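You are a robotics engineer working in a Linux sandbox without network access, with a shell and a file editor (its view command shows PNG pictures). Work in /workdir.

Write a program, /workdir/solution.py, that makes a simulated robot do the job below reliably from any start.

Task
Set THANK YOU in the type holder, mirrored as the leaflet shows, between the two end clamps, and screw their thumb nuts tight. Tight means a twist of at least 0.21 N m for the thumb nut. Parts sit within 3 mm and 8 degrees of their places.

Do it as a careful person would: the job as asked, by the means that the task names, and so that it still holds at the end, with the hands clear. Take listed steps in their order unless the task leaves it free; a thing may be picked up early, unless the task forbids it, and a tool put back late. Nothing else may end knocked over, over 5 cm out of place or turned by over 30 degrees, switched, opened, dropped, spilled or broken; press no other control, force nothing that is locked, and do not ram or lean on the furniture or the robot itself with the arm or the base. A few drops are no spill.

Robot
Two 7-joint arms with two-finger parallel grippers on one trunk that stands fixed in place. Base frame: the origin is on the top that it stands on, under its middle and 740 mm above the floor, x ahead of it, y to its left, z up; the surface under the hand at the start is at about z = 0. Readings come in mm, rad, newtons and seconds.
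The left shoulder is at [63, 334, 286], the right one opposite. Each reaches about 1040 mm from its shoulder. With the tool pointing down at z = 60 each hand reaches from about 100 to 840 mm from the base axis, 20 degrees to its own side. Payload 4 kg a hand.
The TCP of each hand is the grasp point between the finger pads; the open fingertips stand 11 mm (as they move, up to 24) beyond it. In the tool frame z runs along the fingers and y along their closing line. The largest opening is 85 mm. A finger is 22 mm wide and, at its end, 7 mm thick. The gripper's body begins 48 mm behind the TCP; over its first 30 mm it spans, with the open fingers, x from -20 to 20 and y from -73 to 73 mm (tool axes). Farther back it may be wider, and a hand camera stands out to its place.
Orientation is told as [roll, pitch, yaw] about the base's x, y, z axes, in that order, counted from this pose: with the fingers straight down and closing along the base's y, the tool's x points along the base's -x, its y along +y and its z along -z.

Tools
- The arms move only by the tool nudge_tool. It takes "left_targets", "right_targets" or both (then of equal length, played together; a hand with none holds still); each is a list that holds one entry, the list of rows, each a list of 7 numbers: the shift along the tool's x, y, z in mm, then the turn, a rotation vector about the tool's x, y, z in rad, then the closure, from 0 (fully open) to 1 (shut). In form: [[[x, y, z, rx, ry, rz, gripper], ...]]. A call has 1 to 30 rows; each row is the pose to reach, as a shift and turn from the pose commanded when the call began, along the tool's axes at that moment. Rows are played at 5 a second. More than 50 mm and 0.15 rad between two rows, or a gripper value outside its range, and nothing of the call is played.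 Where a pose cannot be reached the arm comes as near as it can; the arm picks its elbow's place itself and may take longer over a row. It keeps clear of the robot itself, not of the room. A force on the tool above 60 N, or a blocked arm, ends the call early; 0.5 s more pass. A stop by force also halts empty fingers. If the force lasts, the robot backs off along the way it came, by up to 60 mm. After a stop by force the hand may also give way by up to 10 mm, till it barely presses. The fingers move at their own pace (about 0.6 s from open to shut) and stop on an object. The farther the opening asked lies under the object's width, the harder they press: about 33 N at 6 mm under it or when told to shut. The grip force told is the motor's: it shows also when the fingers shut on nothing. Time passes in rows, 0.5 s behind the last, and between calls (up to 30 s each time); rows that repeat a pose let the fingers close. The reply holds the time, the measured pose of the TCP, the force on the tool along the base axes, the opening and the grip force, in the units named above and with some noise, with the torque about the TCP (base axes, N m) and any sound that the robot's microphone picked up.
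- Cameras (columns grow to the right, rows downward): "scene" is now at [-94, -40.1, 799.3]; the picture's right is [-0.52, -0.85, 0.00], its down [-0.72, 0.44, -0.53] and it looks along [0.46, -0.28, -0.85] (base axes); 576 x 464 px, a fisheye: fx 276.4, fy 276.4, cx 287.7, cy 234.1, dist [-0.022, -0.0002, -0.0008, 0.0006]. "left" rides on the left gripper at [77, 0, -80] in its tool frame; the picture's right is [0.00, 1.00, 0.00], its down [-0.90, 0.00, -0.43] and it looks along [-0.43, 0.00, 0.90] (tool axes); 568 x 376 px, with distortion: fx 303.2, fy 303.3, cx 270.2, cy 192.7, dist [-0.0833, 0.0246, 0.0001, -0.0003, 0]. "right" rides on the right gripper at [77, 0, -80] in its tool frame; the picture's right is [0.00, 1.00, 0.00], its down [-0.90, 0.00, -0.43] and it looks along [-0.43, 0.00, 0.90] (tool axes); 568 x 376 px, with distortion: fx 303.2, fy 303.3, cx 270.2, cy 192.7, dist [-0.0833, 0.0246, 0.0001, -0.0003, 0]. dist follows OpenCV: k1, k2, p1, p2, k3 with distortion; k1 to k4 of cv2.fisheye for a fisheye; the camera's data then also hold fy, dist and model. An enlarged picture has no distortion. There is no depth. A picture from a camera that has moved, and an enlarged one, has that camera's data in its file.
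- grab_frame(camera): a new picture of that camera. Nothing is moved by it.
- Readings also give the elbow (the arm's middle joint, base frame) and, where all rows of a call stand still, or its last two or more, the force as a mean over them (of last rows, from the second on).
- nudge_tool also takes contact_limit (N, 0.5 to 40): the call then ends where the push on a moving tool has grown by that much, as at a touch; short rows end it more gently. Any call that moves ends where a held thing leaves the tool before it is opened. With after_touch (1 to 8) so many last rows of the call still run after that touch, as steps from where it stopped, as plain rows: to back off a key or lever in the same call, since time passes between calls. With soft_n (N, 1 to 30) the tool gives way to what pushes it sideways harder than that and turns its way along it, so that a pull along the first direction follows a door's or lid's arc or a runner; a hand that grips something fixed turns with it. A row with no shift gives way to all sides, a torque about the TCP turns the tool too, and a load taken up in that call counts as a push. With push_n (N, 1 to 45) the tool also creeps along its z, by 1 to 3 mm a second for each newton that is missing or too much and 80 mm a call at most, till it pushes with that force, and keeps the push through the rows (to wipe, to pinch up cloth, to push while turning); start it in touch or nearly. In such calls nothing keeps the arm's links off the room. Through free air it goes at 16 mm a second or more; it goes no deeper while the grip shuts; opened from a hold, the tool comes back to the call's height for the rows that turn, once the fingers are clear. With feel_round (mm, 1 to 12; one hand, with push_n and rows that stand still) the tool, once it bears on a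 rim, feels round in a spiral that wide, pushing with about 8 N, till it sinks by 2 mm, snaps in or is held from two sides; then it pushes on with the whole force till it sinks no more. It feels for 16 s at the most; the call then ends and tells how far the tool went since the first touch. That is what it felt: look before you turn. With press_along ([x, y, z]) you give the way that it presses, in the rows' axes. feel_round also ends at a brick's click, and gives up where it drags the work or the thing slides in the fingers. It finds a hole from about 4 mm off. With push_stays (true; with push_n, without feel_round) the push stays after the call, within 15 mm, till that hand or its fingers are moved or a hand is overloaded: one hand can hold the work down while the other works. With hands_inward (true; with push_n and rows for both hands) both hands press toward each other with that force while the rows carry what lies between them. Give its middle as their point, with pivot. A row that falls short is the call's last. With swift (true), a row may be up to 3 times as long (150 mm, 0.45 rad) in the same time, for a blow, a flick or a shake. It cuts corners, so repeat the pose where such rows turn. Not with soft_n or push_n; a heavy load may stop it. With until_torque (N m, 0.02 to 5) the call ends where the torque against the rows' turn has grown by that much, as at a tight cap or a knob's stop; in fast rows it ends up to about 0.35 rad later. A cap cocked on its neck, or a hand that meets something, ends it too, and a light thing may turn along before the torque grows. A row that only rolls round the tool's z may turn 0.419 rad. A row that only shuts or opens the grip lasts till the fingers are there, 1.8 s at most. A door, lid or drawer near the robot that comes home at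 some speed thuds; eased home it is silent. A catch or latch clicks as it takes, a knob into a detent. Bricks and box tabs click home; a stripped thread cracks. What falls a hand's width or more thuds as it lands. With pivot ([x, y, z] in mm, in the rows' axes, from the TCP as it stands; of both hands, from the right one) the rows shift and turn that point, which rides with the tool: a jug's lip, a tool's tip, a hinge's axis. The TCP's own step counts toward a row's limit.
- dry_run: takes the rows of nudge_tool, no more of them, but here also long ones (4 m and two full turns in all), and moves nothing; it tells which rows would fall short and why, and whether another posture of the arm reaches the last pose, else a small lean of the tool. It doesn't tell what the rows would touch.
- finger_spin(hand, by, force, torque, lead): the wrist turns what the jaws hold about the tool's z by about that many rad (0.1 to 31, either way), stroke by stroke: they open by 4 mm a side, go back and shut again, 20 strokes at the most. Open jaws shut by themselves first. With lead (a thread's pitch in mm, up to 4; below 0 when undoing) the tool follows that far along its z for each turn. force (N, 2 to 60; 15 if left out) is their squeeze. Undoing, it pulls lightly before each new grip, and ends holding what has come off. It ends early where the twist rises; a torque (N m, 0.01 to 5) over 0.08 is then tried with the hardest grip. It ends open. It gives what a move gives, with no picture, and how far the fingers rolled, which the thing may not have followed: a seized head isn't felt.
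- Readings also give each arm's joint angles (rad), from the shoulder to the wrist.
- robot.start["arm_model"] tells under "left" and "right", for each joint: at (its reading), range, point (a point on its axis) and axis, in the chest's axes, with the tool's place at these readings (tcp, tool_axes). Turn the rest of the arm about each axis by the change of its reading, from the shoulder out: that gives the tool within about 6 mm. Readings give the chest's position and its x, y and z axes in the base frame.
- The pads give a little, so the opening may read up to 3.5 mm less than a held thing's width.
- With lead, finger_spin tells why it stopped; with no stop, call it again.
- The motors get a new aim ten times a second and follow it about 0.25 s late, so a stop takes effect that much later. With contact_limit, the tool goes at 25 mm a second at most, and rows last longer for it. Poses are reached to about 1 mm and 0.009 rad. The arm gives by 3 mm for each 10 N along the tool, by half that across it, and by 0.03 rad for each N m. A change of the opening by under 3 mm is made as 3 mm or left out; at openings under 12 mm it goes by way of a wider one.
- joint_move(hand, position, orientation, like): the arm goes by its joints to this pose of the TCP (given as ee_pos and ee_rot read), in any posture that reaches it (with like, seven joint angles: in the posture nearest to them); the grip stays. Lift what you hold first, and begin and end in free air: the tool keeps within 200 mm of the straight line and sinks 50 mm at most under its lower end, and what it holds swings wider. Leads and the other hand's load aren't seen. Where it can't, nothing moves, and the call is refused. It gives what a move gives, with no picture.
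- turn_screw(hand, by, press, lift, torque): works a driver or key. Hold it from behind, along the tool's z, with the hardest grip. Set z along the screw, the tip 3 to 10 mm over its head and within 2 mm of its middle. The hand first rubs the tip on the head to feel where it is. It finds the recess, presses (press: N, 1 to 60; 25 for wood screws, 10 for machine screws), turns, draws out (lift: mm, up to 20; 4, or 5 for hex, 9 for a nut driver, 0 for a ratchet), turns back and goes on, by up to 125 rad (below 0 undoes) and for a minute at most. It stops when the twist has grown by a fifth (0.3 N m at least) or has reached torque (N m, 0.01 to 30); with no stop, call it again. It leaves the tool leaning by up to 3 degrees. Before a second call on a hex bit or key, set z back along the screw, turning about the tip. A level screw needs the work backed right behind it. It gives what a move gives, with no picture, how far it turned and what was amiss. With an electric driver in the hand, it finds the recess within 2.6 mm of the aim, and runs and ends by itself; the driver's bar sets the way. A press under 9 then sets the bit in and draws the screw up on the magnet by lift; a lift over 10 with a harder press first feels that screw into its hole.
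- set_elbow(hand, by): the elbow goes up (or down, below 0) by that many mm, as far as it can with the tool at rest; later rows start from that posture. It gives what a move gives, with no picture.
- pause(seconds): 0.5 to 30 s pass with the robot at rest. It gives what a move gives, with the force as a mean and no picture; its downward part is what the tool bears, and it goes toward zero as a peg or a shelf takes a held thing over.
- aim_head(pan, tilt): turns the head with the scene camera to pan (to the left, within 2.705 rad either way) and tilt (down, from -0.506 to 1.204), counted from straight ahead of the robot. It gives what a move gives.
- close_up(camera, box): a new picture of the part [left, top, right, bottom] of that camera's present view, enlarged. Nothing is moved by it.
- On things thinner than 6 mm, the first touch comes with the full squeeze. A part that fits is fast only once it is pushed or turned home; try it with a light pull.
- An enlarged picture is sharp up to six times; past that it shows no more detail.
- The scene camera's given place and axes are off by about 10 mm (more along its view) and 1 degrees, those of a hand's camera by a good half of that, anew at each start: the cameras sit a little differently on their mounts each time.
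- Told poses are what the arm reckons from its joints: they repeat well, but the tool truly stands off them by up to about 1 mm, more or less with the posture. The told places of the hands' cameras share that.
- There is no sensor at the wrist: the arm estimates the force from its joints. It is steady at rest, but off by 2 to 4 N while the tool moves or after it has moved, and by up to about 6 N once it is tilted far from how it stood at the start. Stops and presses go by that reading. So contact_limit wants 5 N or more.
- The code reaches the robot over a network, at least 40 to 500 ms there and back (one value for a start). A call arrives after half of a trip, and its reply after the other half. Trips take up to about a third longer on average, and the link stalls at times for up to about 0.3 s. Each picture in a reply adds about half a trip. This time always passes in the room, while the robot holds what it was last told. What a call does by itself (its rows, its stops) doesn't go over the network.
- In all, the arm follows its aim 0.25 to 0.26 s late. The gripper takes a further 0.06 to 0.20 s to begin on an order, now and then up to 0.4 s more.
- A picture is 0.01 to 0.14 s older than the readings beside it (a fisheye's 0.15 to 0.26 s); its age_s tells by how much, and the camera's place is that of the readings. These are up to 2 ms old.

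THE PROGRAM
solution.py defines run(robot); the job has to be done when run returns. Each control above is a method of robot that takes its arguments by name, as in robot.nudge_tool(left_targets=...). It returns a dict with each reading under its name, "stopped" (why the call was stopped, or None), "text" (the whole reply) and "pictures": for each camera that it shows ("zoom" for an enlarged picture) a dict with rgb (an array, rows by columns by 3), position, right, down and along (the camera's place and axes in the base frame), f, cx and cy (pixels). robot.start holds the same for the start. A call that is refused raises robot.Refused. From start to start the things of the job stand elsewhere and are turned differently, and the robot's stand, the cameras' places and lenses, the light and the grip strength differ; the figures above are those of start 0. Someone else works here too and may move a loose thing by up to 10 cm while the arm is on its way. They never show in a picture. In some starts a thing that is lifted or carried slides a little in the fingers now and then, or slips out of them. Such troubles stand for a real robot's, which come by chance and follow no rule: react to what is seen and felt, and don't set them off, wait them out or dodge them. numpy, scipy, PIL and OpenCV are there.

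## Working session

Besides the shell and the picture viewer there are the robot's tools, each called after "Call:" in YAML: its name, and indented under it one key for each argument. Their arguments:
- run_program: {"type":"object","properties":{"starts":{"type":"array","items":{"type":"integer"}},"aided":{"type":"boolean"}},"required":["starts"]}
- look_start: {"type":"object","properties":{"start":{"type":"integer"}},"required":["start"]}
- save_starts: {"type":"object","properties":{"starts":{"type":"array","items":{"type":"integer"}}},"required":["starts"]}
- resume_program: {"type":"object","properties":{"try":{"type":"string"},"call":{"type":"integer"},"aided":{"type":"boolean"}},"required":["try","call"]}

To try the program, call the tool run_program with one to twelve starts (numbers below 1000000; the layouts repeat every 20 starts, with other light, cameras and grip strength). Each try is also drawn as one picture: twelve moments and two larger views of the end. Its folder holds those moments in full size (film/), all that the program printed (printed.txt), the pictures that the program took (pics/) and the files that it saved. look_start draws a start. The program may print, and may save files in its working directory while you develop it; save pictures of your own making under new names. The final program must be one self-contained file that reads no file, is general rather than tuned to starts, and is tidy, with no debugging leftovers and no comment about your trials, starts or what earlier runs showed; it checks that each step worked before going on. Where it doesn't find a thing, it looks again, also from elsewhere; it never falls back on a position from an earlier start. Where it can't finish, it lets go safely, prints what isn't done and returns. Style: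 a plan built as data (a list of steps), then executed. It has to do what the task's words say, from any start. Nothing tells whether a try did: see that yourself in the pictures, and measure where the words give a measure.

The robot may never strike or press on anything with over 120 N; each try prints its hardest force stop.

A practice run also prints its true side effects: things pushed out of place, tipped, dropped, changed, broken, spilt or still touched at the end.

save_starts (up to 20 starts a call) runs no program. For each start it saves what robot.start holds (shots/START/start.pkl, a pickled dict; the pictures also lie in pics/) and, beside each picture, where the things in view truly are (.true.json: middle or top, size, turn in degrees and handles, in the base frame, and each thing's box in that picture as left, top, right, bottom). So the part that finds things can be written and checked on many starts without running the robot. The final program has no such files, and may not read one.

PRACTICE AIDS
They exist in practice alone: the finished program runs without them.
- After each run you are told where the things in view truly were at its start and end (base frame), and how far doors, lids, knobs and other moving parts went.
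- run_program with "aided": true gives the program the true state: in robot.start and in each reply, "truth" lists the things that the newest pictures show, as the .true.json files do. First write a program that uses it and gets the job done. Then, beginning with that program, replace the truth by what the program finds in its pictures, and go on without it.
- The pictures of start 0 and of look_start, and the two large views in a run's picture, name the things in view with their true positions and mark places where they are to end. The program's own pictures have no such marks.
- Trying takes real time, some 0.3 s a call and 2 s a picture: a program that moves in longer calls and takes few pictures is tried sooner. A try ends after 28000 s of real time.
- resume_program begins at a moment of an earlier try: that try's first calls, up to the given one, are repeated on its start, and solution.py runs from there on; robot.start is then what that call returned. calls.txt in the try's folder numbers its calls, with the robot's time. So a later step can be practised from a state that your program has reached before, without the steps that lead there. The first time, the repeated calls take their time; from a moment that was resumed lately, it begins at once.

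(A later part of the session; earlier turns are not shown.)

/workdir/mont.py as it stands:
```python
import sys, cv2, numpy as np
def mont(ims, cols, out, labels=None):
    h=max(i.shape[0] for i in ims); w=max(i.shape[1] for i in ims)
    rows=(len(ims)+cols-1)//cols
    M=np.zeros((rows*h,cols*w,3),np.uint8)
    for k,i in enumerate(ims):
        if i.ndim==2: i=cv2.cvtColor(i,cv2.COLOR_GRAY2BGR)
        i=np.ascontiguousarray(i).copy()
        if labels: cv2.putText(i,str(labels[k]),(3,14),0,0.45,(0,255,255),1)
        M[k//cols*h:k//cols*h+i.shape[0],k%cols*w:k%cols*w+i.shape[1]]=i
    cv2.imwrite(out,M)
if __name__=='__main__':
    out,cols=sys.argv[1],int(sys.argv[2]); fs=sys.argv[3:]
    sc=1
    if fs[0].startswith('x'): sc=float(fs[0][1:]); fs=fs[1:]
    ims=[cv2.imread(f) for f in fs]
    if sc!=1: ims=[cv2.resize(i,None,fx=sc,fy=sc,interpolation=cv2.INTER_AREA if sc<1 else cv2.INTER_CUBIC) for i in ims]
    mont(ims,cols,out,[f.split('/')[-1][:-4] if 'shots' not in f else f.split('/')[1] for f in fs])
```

```bash
cd /workdir && echo == 2; sed -n '1,/SEARCH/p' runs/017_start2/printed.txt | cut -c1-330 | grep -vE "calibrate|find_|notice" | sed -n '1,12p'; echo ...;  sed -n '1,/SEARCH/p' runs/017_start2/printed.txt | cut -c1-330 | tail -36; echo == 19; sed -n '/^\[78 .*plan/,/^\[112/p' runs/017_start19/printed.txt | cut -c1-330; grep -h -A3 "^\[97 " runs/017_start0/printed.txt | cut -c1-500;  grep -h -A3 "^\[200 " runs/017_start19/printed.txt | cut -c1-500
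```

```text
== 2
[1 t1 r1] nudge l 1  [536.4, 87.8, 329.9] [-0.002, 0.0, -0.002] F [1.0, -0.1, -1.2] w 85.2 q [ 0.2   0.61 -0.56  1.02  0.3   1.58  2.47] 0.9 
[2 t2 r2] nudge r 1  [427.7, -336.9, 330.4] [0.002, -0.004, -0.004] F [1.0, -0.1, -1.0] w 85.2 q [ 2.09 -0.7   1.35  1.66  0.68  1.64  2.39] 1.2 
[2 t2 r2] fit share 1.00 n 104 d [ 3.51  2.56 -2.18 -0.28 -0.11 -0.46] at [ 326.14 -145.09   -2.18   -1.57] cpu 0.0
[9 t18 r29] joint r 0  [519.4, -352.8, 329.9] [0.004, 0.0, -1.689] F [0.8, 0.0, -0.8] w 85.2 q [-0.06  0.36 -0.01  1.34  0.    1.44  1.5 ] 8.2 
[11 t23 r33] nudge l 13  [518.3, 353.4, 330.8] [-0.005, 0.002, 1.696] F [0.7, -0.6, -0.6] w 85.2 q [-0.17  0.36 -0.17  1.34  0.06  1.44  1.45] 2.5 
[13 t26 r36] nudge r 9  [383.3, -38.0, 330.6] [-0.002, -0.005, -2.095] F [0.4, -0.5, -0.7] w 85.2 q [ 0.64  0.31 -0.14  1.41  0.04  1.43  0.28] 2.4 
[14 t26 r37] fit share 1.00 n 104 d [16.87 -3.03 -3.83 -0.58  0.74 -1.32] at [ 320.61 -137.84   -3.83   -1.57] cpu 0.1
[16 t34 r51] nudge r 4  [322.6, -90.6, 220.3] [-0.002, 0.0, -1.573] F [0.4, 0.3, 0.2] w 85.2 q [ 0.54  0.23 -0.24  1.91  0.06  1.01  0.77] 2.2 
[17 t34 r52] fit share 1.00 n 128 d [ 4.99 -7.75 -8.29 -1.01  0.05 -0.08] at [ 315.15 -145.35   -8.29   -1.57] cpu 0.1
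[19 t37 r54] nudge r 3  [323.2, -40.0, 110.3] [-0.005, -0.004, -1.574] F [0.2, -0.7, -0.9] w 85.2 q [ 0.69  0.48 -0.19  1.97  0.13  0.71  0.61] 1.2 
[20 t37 r56] fit share 0.70 n 92 d [ 6.03 -6.68 -9.22  0.02  0.06 -0.09] at [ 316.23 -146.39   -9.22   -1.57] cpu 0.0
[22 t41 r59] nudge r 5  [322.1, -240.0, 109.8] [-0.002, 0.001, -1.575] F [0.0, -1.1, -1.0] w 85.2 q [ 0.15  0.29 -0.21  2.32  0.12  0.54  1.11] 1.8 
...
[58 t98 r187] notice heart[91, -26, -54] A[197, -233, -45] heart[427, 106, 36] T[180, -289, -99] K[118, -251, -171] Y[416, -296, 153] H[424, -160, -18] nut[364, 89, -90] | A H K N O T U Y clamp heart heart nut nut unseen 345 cpu 3.1
[58 t98 r194] notice  | A H K N O T U Y clamp heart heart nut nut unseen 345 cpu 3.0
[58 t98 r200] notice heart[427, 105, 27] O[497, 79, -72] H[423, -161, -18] nut[364, 93, -90] | A H K N O T U Y clamp heart heart nut nut unseen 345 cpu 2.8
[58 t98 r201] plan hang the clamp at x -100, y 0: right final pick [240.9  275.98  25.26   4.08  -0.  ] put [324.44 -51.19  38.02   4.71  -0.  ] cpu 0.3
[60 t133 r229] nudge l 20  [446.4, 475.5, 304.8] [0.002, 0.0, 3.034] F [0.6, -1.2, 0.2] w 85.2 q [-0.35  0.26  0.02  1.56 -0.01  1.32  0.48] 5.3 
[62 t137 r233] nudge l 6  [311.1, 587.5, 330.5] [-0.004, 0.0, -2.808] F [0.2, -0.5, -0.5] w 85.2 q [-0.6   0.12  0.22  1.66 -0.02  1.36  0.5 ] 2.9 
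[64 t143 r238] nudge r 19  [242.3, 276.8, 92.0] [0.0, 0.0, -2.198] F [0.7, -0.5, -0.7] w 36.5 q [ 1.29  0.96  0.04  1.02 -0.04  1.16 -0.31] 4.4 
[65 t143 r241] notice clamp[248, 276, 54] nut[365, 99, -90] | A H K N O T U Y clamp heart heart nut nut unseen 329 cpu 1.1
[65 t143 r241] fit share 0.85 n 107 d [-1.91  0.64 -0.05 -0.02 -0.12 -0.18] at [246.06 274.65  -0.53   0.94] cpu 0.0
[66 t150 r246] nudge r 18 {'contact_limit': 14} [246.7, 275.3, 25.6] [0.0, 0.0, -2.206] F [0.1, -0.9, -0.4] w 36.5 q [ 1.28  1.04  0.04  1.07 -0.04  1.03 -0.31] 5.5 
[67 t152 r249] nudge r 1  [246.9, 275.2, 25.7] [0.0, 0.0, -2.206] F [0.1, -0.9, -0.4] w 0.0 q [ 1.28  1.04  0.04  1.07 -0.04  1.03 -0.31] 2.3 
[68 t154 r250] nudge r 1  [246.9, 275.2, 25.6] [0.0, 0.0, -2.206] F [0.1, -0.9, -0.4] w 36.0 q [ 1.28  1.04  0.04  1.07 -0.04  1.03 -0.31] 1.7 
Setback: the fingers did not shut on the clamp.
[69 t156 r252] nudge r 2  [246.8, 275.0, 91.0] [0.0, 0.0, -2.206] F [0.6, -1.5, -0.7] w 36.0 q [ 1.28  0.96  0.03  1.02 -0.03  1.16 -0.32] 1.8 
[69 t156 r252] plan hang the clamp at x -100, y 0: right final pick [246.06 274.65  25.64   4.08  -0.  ] put [324.44 -51.19  38.02   4.71  -0.  ] cpu 0.1
[71 t158 r254] nudge r 1  [246.8, 275.0, 91.2] [0.0, 0.0, -2.206] F [0.6, -1.5, -0.6] w 36.0 q [ 1.28  0.96  0.03  1.02 -0.03  1.16 -0.32] 0.9 
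[72 t158 r256] notice clamp[188, 204, -54] nut[365, 99, -90] | A H K N O T U Y clamp heart heart nut nut unseen 328 cpu 1.1
[72 t158 r256] plan hang the clamp at x -100, y 0: right final pick [187.63 203.89  25.69   2.2    0.  ] put [324.44 -51.19  38.02   4.71  -0.  ] cpu 0.1
[74 t164 r261] nudge r 14  [187.8, 204.0, 91.2] [-0.005, -0.004, 2.197] F [0.0, -0.1, -0.9] w 36.0 q [ 1.61  0.81  0.5   1.44 -0.43  0.99 -1.95] 2.8 
[75 t164 r263] notice clamp[181, 242, 54] | A H K N O T U Y clamp heart heart nut nut unseen 330 cpu 1.1
[75 t164 r263] plan hang the clamp at x -100, y 0: right final pick [180.66 241.9   25.65   4.08  -0.  ] put [324.44 -51.19  38.02   4.71  -0.  ] cpu 0.1
[77 t171 r269] nudge r 14  [180.7, 242.2, 91.3] [0.002, 0.0, -2.199] F [0.6, -0.4, 0.2] w 36.0 q [ 1.38  0.85  0.03  1.27 -0.03  1.03 -0.4 ] 3.5 
[78 t171 r272] notice clamp[181, 245, 63] | A H K N O T U Y clamp heart heart nut nut unseen 326 cpu 1.0
[78 t171 r272] fit share 0.87 n 107 d [-1.02  1.05 -0.03 -0.01 -0.1  -4.95] at [179.28 244.44  -0.51   1.01] cpu 0.0
[79 t178 r277] nudge r 18 {'contact_limit': 14} [179.7, 244.3, 25.7] [0.004, -0.004, -2.131] F [0.8, 0.0, -1.9] w 36.0 q [ 1.37  0.95  0.01  1.29 -0.01  0.9  -0.35] 5.1 
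[80 t180 r279] nudge r 1  [179.6, 244.3, 25.5] [0.004, -0.004, -2.131] F [0.9, 0.1, -2.0] w 25.9 q [ 1.37  0.95  0.01  1.29 -0.01  0.9  -0.35] 2.1 
[81 t181 r281] nudge r 2  [179.5, 244.2, 92.3] [0.002, 0.002, -2.131] F [0.3, -1.3, -2.0] w 25.9 q [ 1.37  0.85  0.01  1.26 -0.01  1.03 -0.35] 2.0 
[83 t185 r286] nudge r 9  [324.2, -51.3, 92.6] [-0.002, 0.003, -1.572] F [0.3, -0.5, -0.5] w 25.9 q [ 0.68  0.5  -0.18  2.02  0.14  0.63  0.63] 4.2 
[84 t185 r288] fit share 0.69 n 84 d [ 0.48  0.66 -0.18 -0.15 -0.16  0.27] at [323.49 -50.74  66.29   1.57] cpu 0.0
[85 t190 r294] nudge r 15 {'contact_limit': 14} [325.3, -50.9, 37.6] [0.0, -0.005, -1.574] F [0.1, -0.9, 1.6] w 25.9 q [ 0.71  0.63 -0.13  2.05  0.18  0.48  0.58] 5.9 
[85 t190 r294] lower ((0, 27.5), (0, -1.0)) -> -0.6 part [ 0.67 -0.19 -0.6  -0.12  0.07  0.13] cpu 0.0
[86 t191 r296] nudge r 1  [325.3, -51.0, 37.6] [0.0, -0.004, -1.574] F [0.9, -1.0, -0.1] w 36.5 q [ 0.71  0.63 -0.13  2.05  0.18  0.47  0.59] 2.7 
[87 t193 r298] nudge r 2  [325.5, -51.5, 92.4] [0.002, -0.004, -1.574] F [0.6, 0.2, -0.6] w 36.5 q [ 0.68  0.51 -0.18  2.01  0.15  0.64  0.61] 1.7 
[88 t193 r299] fit share 0.66 n 96 d [ 0.57 -0.25 -0.02 -0.02 -0.05 -0.01] at [324.7  -50.65  11.87   1.57] cpu 0.0
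Done: hang the clamp at x -100, y 0.
[88 t193 r299] SEARCH clamp
== 19
[78 t160 r259] plan hang the clamp at x 100, y 0: right RELOC pick [ 294.49 -616.91   21.95    2.04   -0.  ] put [152.23 -12.67  23.01   2.29  -0.  ] cpu 0.9
[80 t165 r263] nudge r 14  [294.2, -616.6, 92.3] [0.0, -0.005, 2.044] F [0.6, 1.8, 1.0] w 67.6 q [-0.98  0.48 -0.12  2.06  0.09  0.61 -0.3 ] 2.7 
[81 t165 r266] notice clamp[290, -621, -153] T[233, -502, -18] nut[424, -612, -90] | A H K N O T U Y clamp heart heart nut nut unseen 313 cpu 0.9
[81 t165 r266] fit share 1.00 n 106 d [-0.37 -1.93 -0.09  0.06 -0.07 -3.46] at [ 289.56 -618.75   -0.71   -2.73] cpu 0.1
[82 t172 r270] nudge r 19 {'contact_limit': 14} [299.8, -614.6, 21.5] [0.002, 0.0, 1.986] F [0.9, 0.1, 0.7] w 67.6 q [-0.92  0.65 -0.06  2.1   0.1   0.39 -0.38] 4.4 
[83 t173 r272] nudge r 1  [300.0, -614.7, 22.0] [0.002, 0.002, 1.986] F [1.0, 0.2, 0.6] w 56.6 q [-0.92  0.65 -0.06  2.11  0.1   0.39 -0.38] 1.8 
[84 t175 r274] nudge r 2  [299.1, -614.2, 92.1] [0.0, 0.0, 1.986] F [0.2, 0.5, -1.6] w 56.6 q [-0.96  0.48 -0.11  2.06  0.09  0.61 -0.37] 2.3 
[86 t180 r283] nudge r 17  [152.7, -13.0, 92.0] [-0.003, -0.005, 2.293] F [-0.2, 1.3, -0.1] w 56.6 q [ 1.13  0.42 -0.19  2.19  0.15  0.54 -2.28] 7.1 
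[87 t180 r286] notice heart[267, -23, -45] nut[244, 47, -90] | A H K N O T U Y heart heart nut nut unseen 305 cpu 1.2
[88 t186 r294] nudge r 18 {'contact_limit': 14} [153.4, -12.7, 22.2] [0.002, -0.002, 2.293] F [-0.4, 0.7, 0.5] w 56.6 q [ 1.19  0.61 -0.12  2.24  0.23  0.3  -2.35] 8.4 
[88 t186 r294] lower ((0, 25), (0, -1)) -> -0.8 part [-0.81  0.79 -0.79 -0.   -0.11 -0.06] cpu 0.0
[89 t187 r296] nudge r 1  [153.5, -12.6, 22.2] [0.002, 0.0, 2.292] F [-0.6, 0.7, 0.7] w 66.9 q [ 1.19  0.61 -0.12  2.24  0.23  0.31 -2.35] 2.1 
[90 t189 r297] nudge r 2  [153.5, -13.2, 91.5] [0.002, -0.002, 2.292] F [0.8, 1.4, -0.1] w 66.9 q [ 1.13  0.43 -0.2   2.18  0.15  0.55 -2.29] 1.5 
[90 t189 r298] plan hang the clamp at x 100, y 0: left final pick [144.36 -19.62  26.56   3.86  -0.  ] put [ 273.06 -300.45   38.      4.71    0.  ] cpu 0.1
[92 t194 r304] nudge r 15  [519.5, -353.7, 330.1] [-0.003, -0.003, 1.594] F [0.3, 0.6, 1.3] w 66.9 q [ 0.05  0.36  0.16  1.35 -0.06  1.44 -1.44] 4.0 
[94 t199 r310] nudge l 20  [144.7, -20.1, 91.4] [-0.002, 0.0, -2.417] F [0.8, -0.5, 1.0] w 36.5 q [ 1.39  0.46  0.09  2.1  -0.07  0.59 -1.98] 5.6 
[95 t199 r314] notice clamp[144, -19, -135] | A H K O T U Y clamp heart heart nut nut unseen 296 cpu 1.2
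[95 t199 r314] fit share 1.00 n 120 d [-0.48 -0.07 -0.1  -0.01  0.03 -3.38] at [144.39 -18.98   0.18  -2.42] cpu 0.0
[96 t206 r320] nudge l 18 {'contact_limit': 14} [144.2, -19.4, 26.5] [-0.002, -0.003, -2.417] F [0.6, -0.5, 1.4] w 36.5 q [ 1.37  0.62  0.06  2.15 -0.1   0.38 -1.95] 5.9 
[97 t207 r321] nudge l 1  [144.2, -19.5, 26.6] [-0.002, -0.003, -2.419] F [0.8, -0.5, 1.1] w 25.8 q [ 1.37  0.62  0.06  2.15 -0.1   0.38 -1.95] 1.8 
[98 t209 r324] nudge l 2  [144.1, -18.6, 91.9] [-0.002, 0.0, -2.417] F [0.3, -0.7, 0.7] w 25.8 q [ 1.4   0.46  0.1   2.1  -0.08  0.59 -1.97] 2.6 
[100 t211 r328] nudge l 7  [226.5, -211.4, 91.7] [-0.007, 0.009, -1.843] F [0.5, 0.1, 0.9] w 0.0 q [ 1.42  0.82  0.27  1.34 -0.23  1.02 -2.4 ] 3.3 ['stopped in row 5 (left hand): the held thing left the tool; the commanded pose is now the measured one']
Setback: the left arm was stopped on its way: stopped in row 5 (left hand): the held thing left the tool; the commanded pose is now the measured one.
[101 t213 r331] nudge l 1  [226.5, -211.6, 91.6] [-0.007, 0.009, -1.841] F [0.4, 0.0, 1.4] w 36.1 q [ 1.41  0.82  0.27  1.34 -0.23  1.02 -2.4 ] 2.6 
[101 t213 r331] SEARCH clamp
[108 t213 r346] notice heart[268, -20, 72] nut[243, 53, -90] | A H K O T U Y heart heart nut nut unseen 269 cpu 2.2
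[108 t213 r348] notice heart[267, -21, 72] nut[242, 53, -90] | A H K O T U Y heart heart nut nut unseen 262 cpu 1.8
[108 t213 r351] notice heart[268, -21, 72] Y[276, -393, 72] A[186, -278, 108] N[162, -206, -90] clamp[175, -158, -54] O[388, -93, 36] | A H K N O T U Y clamp heart heart nut nut unseen 220 cpu 2.6
[108 t213 r354] notice heart[268, -21, 72] Y[275, -393, 72] A[185, -278, 108] nut[242, 52, -90] K[335, -456, -54] N[163, -206, -90] O[389, -95, 36] clamp[176, -158, -54] | A H K N O T U Y clamp heart heart nut nut unseen 214 cpu 3.2
[108 t213 r357] notice Y[276, -394, 72] K[334, -457, -54] | A H K N O T U Y clamp heart heart nut nut unseen 192 cpu 2.3
[108 t213 r359] notice Y[276, -394, 72] K[335, -457, -54] U[471, -547, -108] | A H K N O T U Y clamp heart heart nut nut unseen 187 cpu 2.6
[108 t213 r359] plan hang the clamp at x 100, y 0: left final pick [ 176.31 -157.63   26.32    2.2    -0.  ] put [ 273.06 -300.45   38.      1.57   -0.  ] cpu 0.1
[110 t236 r379] nudge l 17  [176.3, -157.1, 92.1] [-0.005, 0.002, 2.199] F [0.6, -0.1, 0.2] w 36.1 q [ 1.15  0.71 -0.31  1.61  0.27  0.86 -0.62] 7.0 
[111 t236 r382] notice heart[269, -24, 72] clamp[179, -160, -54] N[167, -207, -90] nut[244, 33, -90] | A H K N O T U Y clamp heart heart nut nut unseen 187 cpu 1.1
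[111 t236 r382] fit share 0.89 n 110 d [-1.06 -0.83 -0.06 -0.1  -0.14 -3.91] at [ 177.78 -160.02    0.03   -1.01] cpu 0.1
[112 t243 r388] nudge l 18 {'contact_limit': 14} [177.5, -160.1, 26.3] [0.003, -0.003, 2.133] F [1.1, 0.5, 1.2] w 36.1 q [ 1.15  0.83 -0.29  1.63  0.32  0.72 -0.58] 5.9 
[97 t155 r294] nudge r 14 {'contact_limit': 14} [358.3, -141.6, 56.6] [0.003, -0.009, -0.789] F [-0.5, -0.3, -1.0] w 31.9 q [ 0.27  0.58 -0.4   2.15  0.48  0.5   1.31] 4.1 ["stopped in row 14 (right hand): the force on the tool changed by as much as was asked; the commanded pose now lies on the row's line, as far along as the tool got"]
[97 t155 r294] lower ((3, 35), (3, 13.0), (3, 13.0), (3, -2.5)) -> 8.1 part [ 2.96  0.63  8.08  0.14 -0.2   0.1 ] cpu 0.0
[98 t155 r296] fit share 0.72 n 126 d [ 0.07 -0.09 -0.08  0.01 -0.08 -0.39] at [ 357.63 -141.33   21.92   -0.79] cpu 0.0
[99 t156 r298] nudge r 1  [358.2, -141.3, 91.9] [0.0, -0.007, -0.789] F [-0.1, 0.6, -1.1] w 31.9 q [ 0.21  0.5  -0.48  2.11  0.41  0.62  1.38] 1.7 
[100 t159 r302] nudge r 14 {'contact_limit': 14} [359.0, -143.6, 48.5] [-0.004, -0.007, -0.789] F [-2.6, -0.9, 9.9] w 31.9 q [ 0.27  0.6  -0.39  2.15  0.5   0.49  1.3 ] 4.3 
[200 t394 r636] nudge r 14 {'contact_limit': 14} [302.0, -225.8, 48.0] [0.0, 0.0, 1.566] F [-0.5, -0.3, 1.6] w 31.9 q [ 0.65  0.47  0.32  2.44 -0.53  0.28 -1.43] 5.6 ["stopped in row 14 (right hand): the force on the tool changed by as much as was asked; the commanded pose now lies on the row's line, as far along as the tool got"]
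[200 t394 r636] lower ((3, 35), (3, 13.0), (3, 13.0), (3, -2.5)) -> 0.3 part [ 3.29 -0.06  0.26  0.23 -0.27  0.29] cpu 0.0
[201 t394 r637] fit share 0.76 n 133 d [-0.73  0.08  0.06  0.01  0.04  0.06] at [ 302.7  -225.97   12.06   -1.57] cpu 0.1
[202 t395 r639] nudge r 1 {'contact_limit': 14} [302.2, -223.1, 48.0] [0.0, 0.0, 1.559] F [-0.8, 1.2, 0.0] w 31.9 q [ 0.66  0.47  0.32  2.44 -0.53  0.29 -1.44] 2.2 
[202 t395 r639] lower ((0, 0),) -> 0.1 part [-0.29  0.23  0.13  0.09 -0.04 -0.06] cpu 0.0
```

View /workdir/runs/017_start2/film.png

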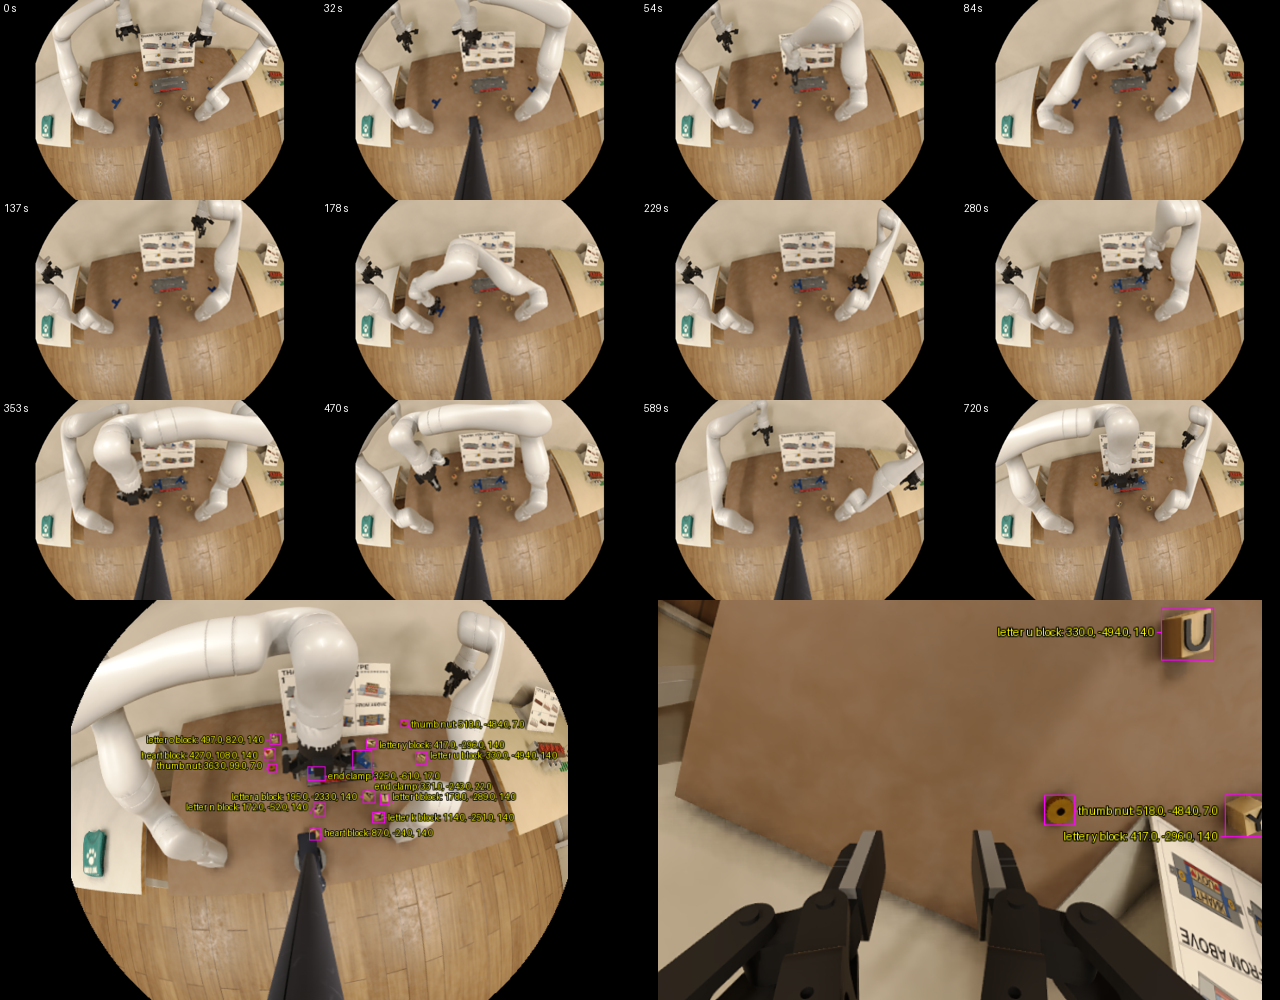

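```bash
cd /workdir && sed -n '/^\[88 .*SEARCH/,$p' runs/017_start2/printed.txt | grep -v "notice  " | cut -c1-330 | sed -n '4,24p'; echo == 5; grep -E "clamp\[|plan|find_|holder" runs/017_start5/printed.txt | cut -c1-200 | head -24; echo == 16;  grep -E "clamp\[|plan|find_|holder" runs/017_start16/printed.txt | cut -c1-200 | head -24; python3 - <<'E'
import pickle,numpy as np
from mont import mont
P=dict(pickle.load(open('runs/017_start8/pics.pkl','rb')))
Q=dict(pickle.load(open('runs/017_start2/pics.pkl','rb')))
print([k for k in Q if 90<k<130])
ks=[k for k in Q if 95<k<125 and 'dist' in Q[k] and Q[k].get('model')!='fisheye'][:2]
mont([np.asarray(p['rgb'])[...,::-1].copy() for p in (P[278],P[281],Q[65],Q[72],*[Q[k] for k in ks])],3,'tmp/m.png',['278','281','65','72',*map(str,ks)])
E
```

```text
[95 t193 r321] notice N[169, -52, 45] K[110, -252, -171] T[174, -290, -99] A[191, -233, -45] | A H K N O T U Y heart heart nut nut unseen 180 cpu 2.3
[95 t193 r324] notice A[193, -233, -45] Y[414, -298, 153] H[421, -158, -18] | A H K N O T U Y heart heart nut nut unseen 174 cpu 3.1
[95 t193 r326] notice T[174, -290, -99] clamp[243, -461, 54] | A H K N O T U Y clamp heart heart nut nut unseen 149 cpu 1.7
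[95 t193 r328] notice A[192, -233, -45] Y[415, -298, 153] nut[517, -485, -90] clamp[242, -461, 54] | A H K N O T U Y clamp heart heart nut nut unseen 146 cpu 2.7
[95 t193 r329] plan hang the clamp at x 100, y 0: right RELOC pick [ 239.38 -471.86   24.86    2.51   -0.2 ] put [ 368.97 -401.18   24.65    2.29   -0.2 ] cpu 0.6
[97 t217 r346] nudge r 16  [250.7, -479.4, 91.4] [-0.002, -0.199, 2.51] F [-0.1, -1.1, -0.5] w 67.7 q [-0.29  0.41  0.48  2.29 -0.26  0.69  0.34] 5.8 
[98 t217 r349] notice clamp[246, -504, -54] | A H K N O T U Y clamp heart heart nut nut unseen 132 cpu 1.6
[98 t217 r349] plan hang the clamp at x 100, y 0: right RELOC pick [ 248.88 -507.95   28.18    2.2    -0.2 ] put [ 375.13 -395.84   28.12    1.77   -0.2 ] cpu 0.4
[100 t222 r353] nudge r 3  [257.0, -518.5, 91.6] [-0.002, -0.202, 2.199] F [0.0, -0.8, -0.2] w 36.5 q [-0.4   0.47  0.54  2.2  -0.35  0.77  0.25] 1.3 
[101 t222 r356] notice U[329, -499, 135] clamp[246, -506, -54] | A H K N O T U Y clamp heart heart nut nut unseen 141 cpu 1.7
[101 t222 r356] fit share 0.84 n 107 d [-2.67 -0.68 -0.06  0.04 -0.17  0.33] at [ 244.02 -504.42    0.27   -0.94] cpu 0.0
[102 t229 r364] nudge r 17 {'contact_limit': 14} [247.1, -508.0, 27.8] [0.0, -0.204, 2.206] F [-0.4, -1.0, -0.2] w 36.5 q [-0.5   0.62  0.41  2.29 -0.5   0.54  0.38] 7.7 
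[103 t231 r366] nudge r 1  [247.3, -508.2, 28.1] [0.0, -0.203, 2.206] F [-0.4, -1.1, -0.2] w 25.9 q [-0.5   0.62  0.4   2.29 -0.5   0.54  0.38] 2.7 
[104 t232 r369] nudge r 2  [254.5, -518.7, 91.6] [-0.002, -0.201, 2.206] F [0.1, -0.5, -1.8] w 25.9 q [-0.39  0.47  0.56  2.21 -0.35  0.77  0.27] 2.7 
[106 t234 r374] nudge r 4  [378.0, -406.8, 91.2] [0.002, -0.2, 1.775] F [0.6, -0.1, -2.4] w 25.9 q [ 0.01  0.51  0.55  2.12 -0.58  0.8  -0.41] 3.5 
[108 t242 r390] nudge r 18 {'contact_limit': 14} [375.2, -395.6, 27.9] [-0.002, -0.202, 1.766] F [0.9, -1.4, 1.2] w 25.9 q [-0.07  0.65  0.41  2.19 -0.76  0.61 -0.26] 11.8 
[108 t242 r390] lower ((0, 25), (0, -1)) -> -0.2 part [-0.31  0.19 -0.21  0.1   0.18 -0.26] cpu 0.0
[109 t244 r393] nudge r 1  [375.2, -395.5, 26.8] [-0.002, -0.202, 1.766] F [0.4, -1.5, -0.2] w 36.5 q [-0.07  0.65  0.41  2.19 -0.77  0.61 -0.26] 3.3 
[110 t245 r395] nudge r 2  [377.8, -408.9, 92.1] [-0.005, -0.201, 1.766] F [0.3, -0.9, 0.3] w 36.5 q [ 0.01  0.51  0.57  2.13 -0.6   0.81 -0.39] 1.8 
[110 t245 r395] plan hang the clamp at x 100, y 0: right final pick [ 374.2  -391.24   26.4     1.77    0.  ] put [ 324.3  -251.19   38.23    1.57    0.  ] cpu 0.1
[112 t248 r398] nudge r 2  [374.0, -391.9, 91.9] [-0.005, 0.0, 1.77] F [0.4, -0.5, 0.4] w 36.5 q [ 0.3   0.45  0.65  2.24 -0.5   0.59 -0.64] 1.9 
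== 5
[7 t1 r17] find_leaflet [-15. 178.   0.   0.] 0.67 cpu 4.1
[7 t1 r17] find_wall [ -0. 404.   0.   0.] 0.32 cpu 0.1
[11 t15 r30] calibrate mount [ 0.05  1.49 -2.91  0.41 -0.24 -0.11] holder [ 336.79  166.68   -0.   -134.64] err 0.04 cpu 0.0
[11 t15 r30] calibrate mount [-4.94 -1.8  -0.57 -0.68 -0.64  0.34] holder [ 336.79  166.68   -0.   -134.64] err 0.07 cpu 0.1
[11 t15 r42] find_leaflet [ -5. 178.  -0.   0.] 0.67 cpu 4.3
[11 t15 r43] find_wall [ -0. 396.   0.   0.] 0.36 cpu 0.1
[34 t46 r76] calibrate mount [-1.75  0.29 -3.47  0.43 -0.75  0.04] holder [ 335.52  160.25   -0.   -134.99] err 0.12 cpu 0.1
[34 t46 r76] calibrate mount [-1.77  0.29 -3.41  0.43 -0.74  0.04] holder [ 335.53  160.24   -0.   -134.99] err 0.12 cpu 0.1
[34 t46 r76] calibrate mount [-3.79 -0.66 -1.43 -0.74 -0.34  0.6 ] holder [ 335.53  160.24   -0.   -134.99] err 0.07 cpu 0.0
[34 t46 r82] find_leaflet [ -5. 178.   0.   0.] 0.68 cpu 4.1
[34 t46 r83] find_wall [ -0. 396.   0.   0.] 0.35 cpu 0.1
[57 t76 r126] calibrate mount [-0.89  0.47  5.18  0.08  0.1   0.15] holder [ 336.07  159.26   -0.   -134.89] err 0.14 cpu 0.2
[57 t76 r127] calibrate mount [-0.87  0.48  5.11  0.1   0.1   0.14] holder [ 335.99  159.2    -0.   -134.9 ] err 0.13 cpu 0.2
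[57 t76 r127] calibrate mount [-3.31 -0.46 -1.22 -0.7  -0.31  0.5 ] holder [ 335.99  159.2    -0.   -134.9 ] err 0.07 cpu 0.1
[57 t76 r136] find_leaflet [ -5. 178.  -0.   0.] 0.68 cpu 4.0
[57 t76 r136] find_wall [ -0. 396.  -0.   0.] 0.35 cpu 0.1
[57 t76 r142] notice heart[392, 328, -27] H[702, 305, -126] clamp[490, 442, 126] nut[686, 393, -135] | H clamp heart nut unseen 345 cpu 2.4
[57 t76 r175] notice clamp[86, -109, -108] nut[182, -43, -135] Y[8, 168, -144] | A H K N O U Y clamp clamp heart heart nut nut unseen 345 cpu 2.5
[57 t76 r183] notice nut[181, -43, -135] T[306, -269, -81] clamp[85, -110, -108] A[286, -59, -18] | A H K N O T U Y clamp clamp heart heart nut nut unseen 345 cpu 2.9
[57 t76 r194] notice heart[394, 330, -27] U[322, 1, 27] O[572, 247, -126] N[539, 200, 36] clamp[485, 398, -126] | A H K N O T U Y clamp clamp clamp heart heart nut nut unseen 345 cpu 2.8
[57 t76 r206] plan hang the clamp at x -100, y 0: left final pick [  84.75 -110.     25.7     1.26   -0.  ] put [406.5  230.05  38.24   3.93   0.  ] cpu 0.1
[60 t110 r234] notice clamp[90, -109, -108] A[288, -57, -18] | A H K N O T U Y clamp clamp clamp heart heart nut nut unseen 334 cpu 0.8
[70 t130 r264] plan hang the clamp at x 100, y 0: NONE cpu 0.3
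[70 t130 r264] plan hang the clamp at x 100, y 0: NONE cpu 0.2
== 16
[7 t1 r18] find_leaflet [ 20.   174.     0.    -0.03] 0.78 cpu 4.4
[7 t1 r18] find_wall [ -0.   392.     0.     0.02] 0.25 cpu 0.1
[10 t9 r25] calibrate mount [-0.08  1.07 -2.83 -0.44  0.27  0.15] holder [195.52 -88.54  -0.   -45.18] err 0.05 cpu 0.0
[10 t9 r25] calibrate mount [-2.59 -1.67 -3.06 -0.6  -1.19  1.61] holder [195.52 -88.54  -0.   -45.18] err 0.06 cpu 0.0
[10 t9 r30] find_leaflet [ 20.   174.    -0.    -0.03] 0.85 cpu 4.1
[10 t9 r30] find_wall [ -0. 400.   0.   0.] 0.27 cpu 0.1
[31 t30 r56] calibrate mount [ 0.69 -1.83 -6.16 -0.49  0.03 -0.05] holder [194.38 -89.3   -0.   -45.01] err 0.13 cpu 0.2
[31 t30 r56] calibrate mount [ 0.72 -1.82 -6.13 -0.48  0.02 -0.06] holder [194.38 -89.3   -0.   -45.01] err 0.12 cpu 0.2
[31 t30 r56] calibrate mount [-1.84 -0.9  -4.14 -0.62 -1.17  1.44] holder [194.38 -89.3   -0.   -45.01] err 0.06 cpu 0.0
[31 t30 r62] find_leaflet [ 20.   174.     0.    -0.03] 0.85 cpu 4.2
[31 t30 r62] find_wall [  0. 396.   0.  -0.] 0.28 cpu 0.1
[31 t30 r161] notice clamp[-56, 140, -117] nut[35, 229, -45] H[106, 126, 9] O[-64, -66, 117] | H O clamp nut unseen 345 cpu 3.0
[31 t30 r184] notice heart[158, -240, 81] K[237, -473, 0] clamp[534, -357, -45] | A H K N O T U Y clamp clamp heart heart nut nut unseen 345 cpu 2.3
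[31 t30 r196] plan hang the clamp at x -100, y 0: left RELOC pick [ 527.21 -350.18   28.6     2.36    0.4 ] put [ 221.99 -303.47   28.28    2.56    0.4 ] cpu 0.3
[38 t69 r228] notice clamp[539, -355, -45] nut[583, -269, -45] T[508, -359, -45] | A H K N O T T U Y clamp clamp heart heart nut nut unseen 327 cpu 0.6
[38 t69 r229] plan hang the clamp at x -100, y 0: left RELOC pick [-38.33 142.62  24.41   2.67  -0.8 ] put [ 228.88 -290.74   24.14    4.13   -0.8 ] cpu 0.9
[41 t75 r238] notice heart[66, 181, 162] clamp[-47, 136, -117] nut[49, 211, -45] | A H K N O T T U Y clamp clamp heart heart heart nut nut unseen 318 cpu 2.1
[41 t75 r240] plan hang the clamp at x -100, y 0: left RELOC pick [-32.55 139.8   25.29   2.67  -0.6 ] put [ -27.36 -208.4    24.83    4.13   -0.6 ] cpu 1.2
[44 t80 r247] notice heart[58, 190, 36] clamp[-50, 138, -117] nut[45, 217, -45] | A H K N O T T U Y clamp clamp heart heart heart nut nut unseen 313 cpu 2.8
[55 t106 r282] plan hang the clamp at x -100, y 0: left final pick [ -24.88 -223.65   25.65   -0.59   -0.  ] put [123.63 -18.63  38.14   2.36  -0.  ] cpu 0.6
[60 t116 r297] notice clamp[-26, -226, -36] | A H K N O T T U Y clamp clamp heart heart heart nut nut unseen 292 cpu 1.1
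[72 t136 r331] plan hang the clamp at x 100, y 0: NONE cpu 0.1
[72 t136 r331] plan hang the clamp at x 100, y 0: NONE cpu 0.1
[72 t136 r331] plan hang the clamp at x 100, y 0: NONE cpu 0.1
[91, 92, 93, 94, 95, 98, 101, 107, 113, 120, 121, 122, 123, 124, 125, 126]
```

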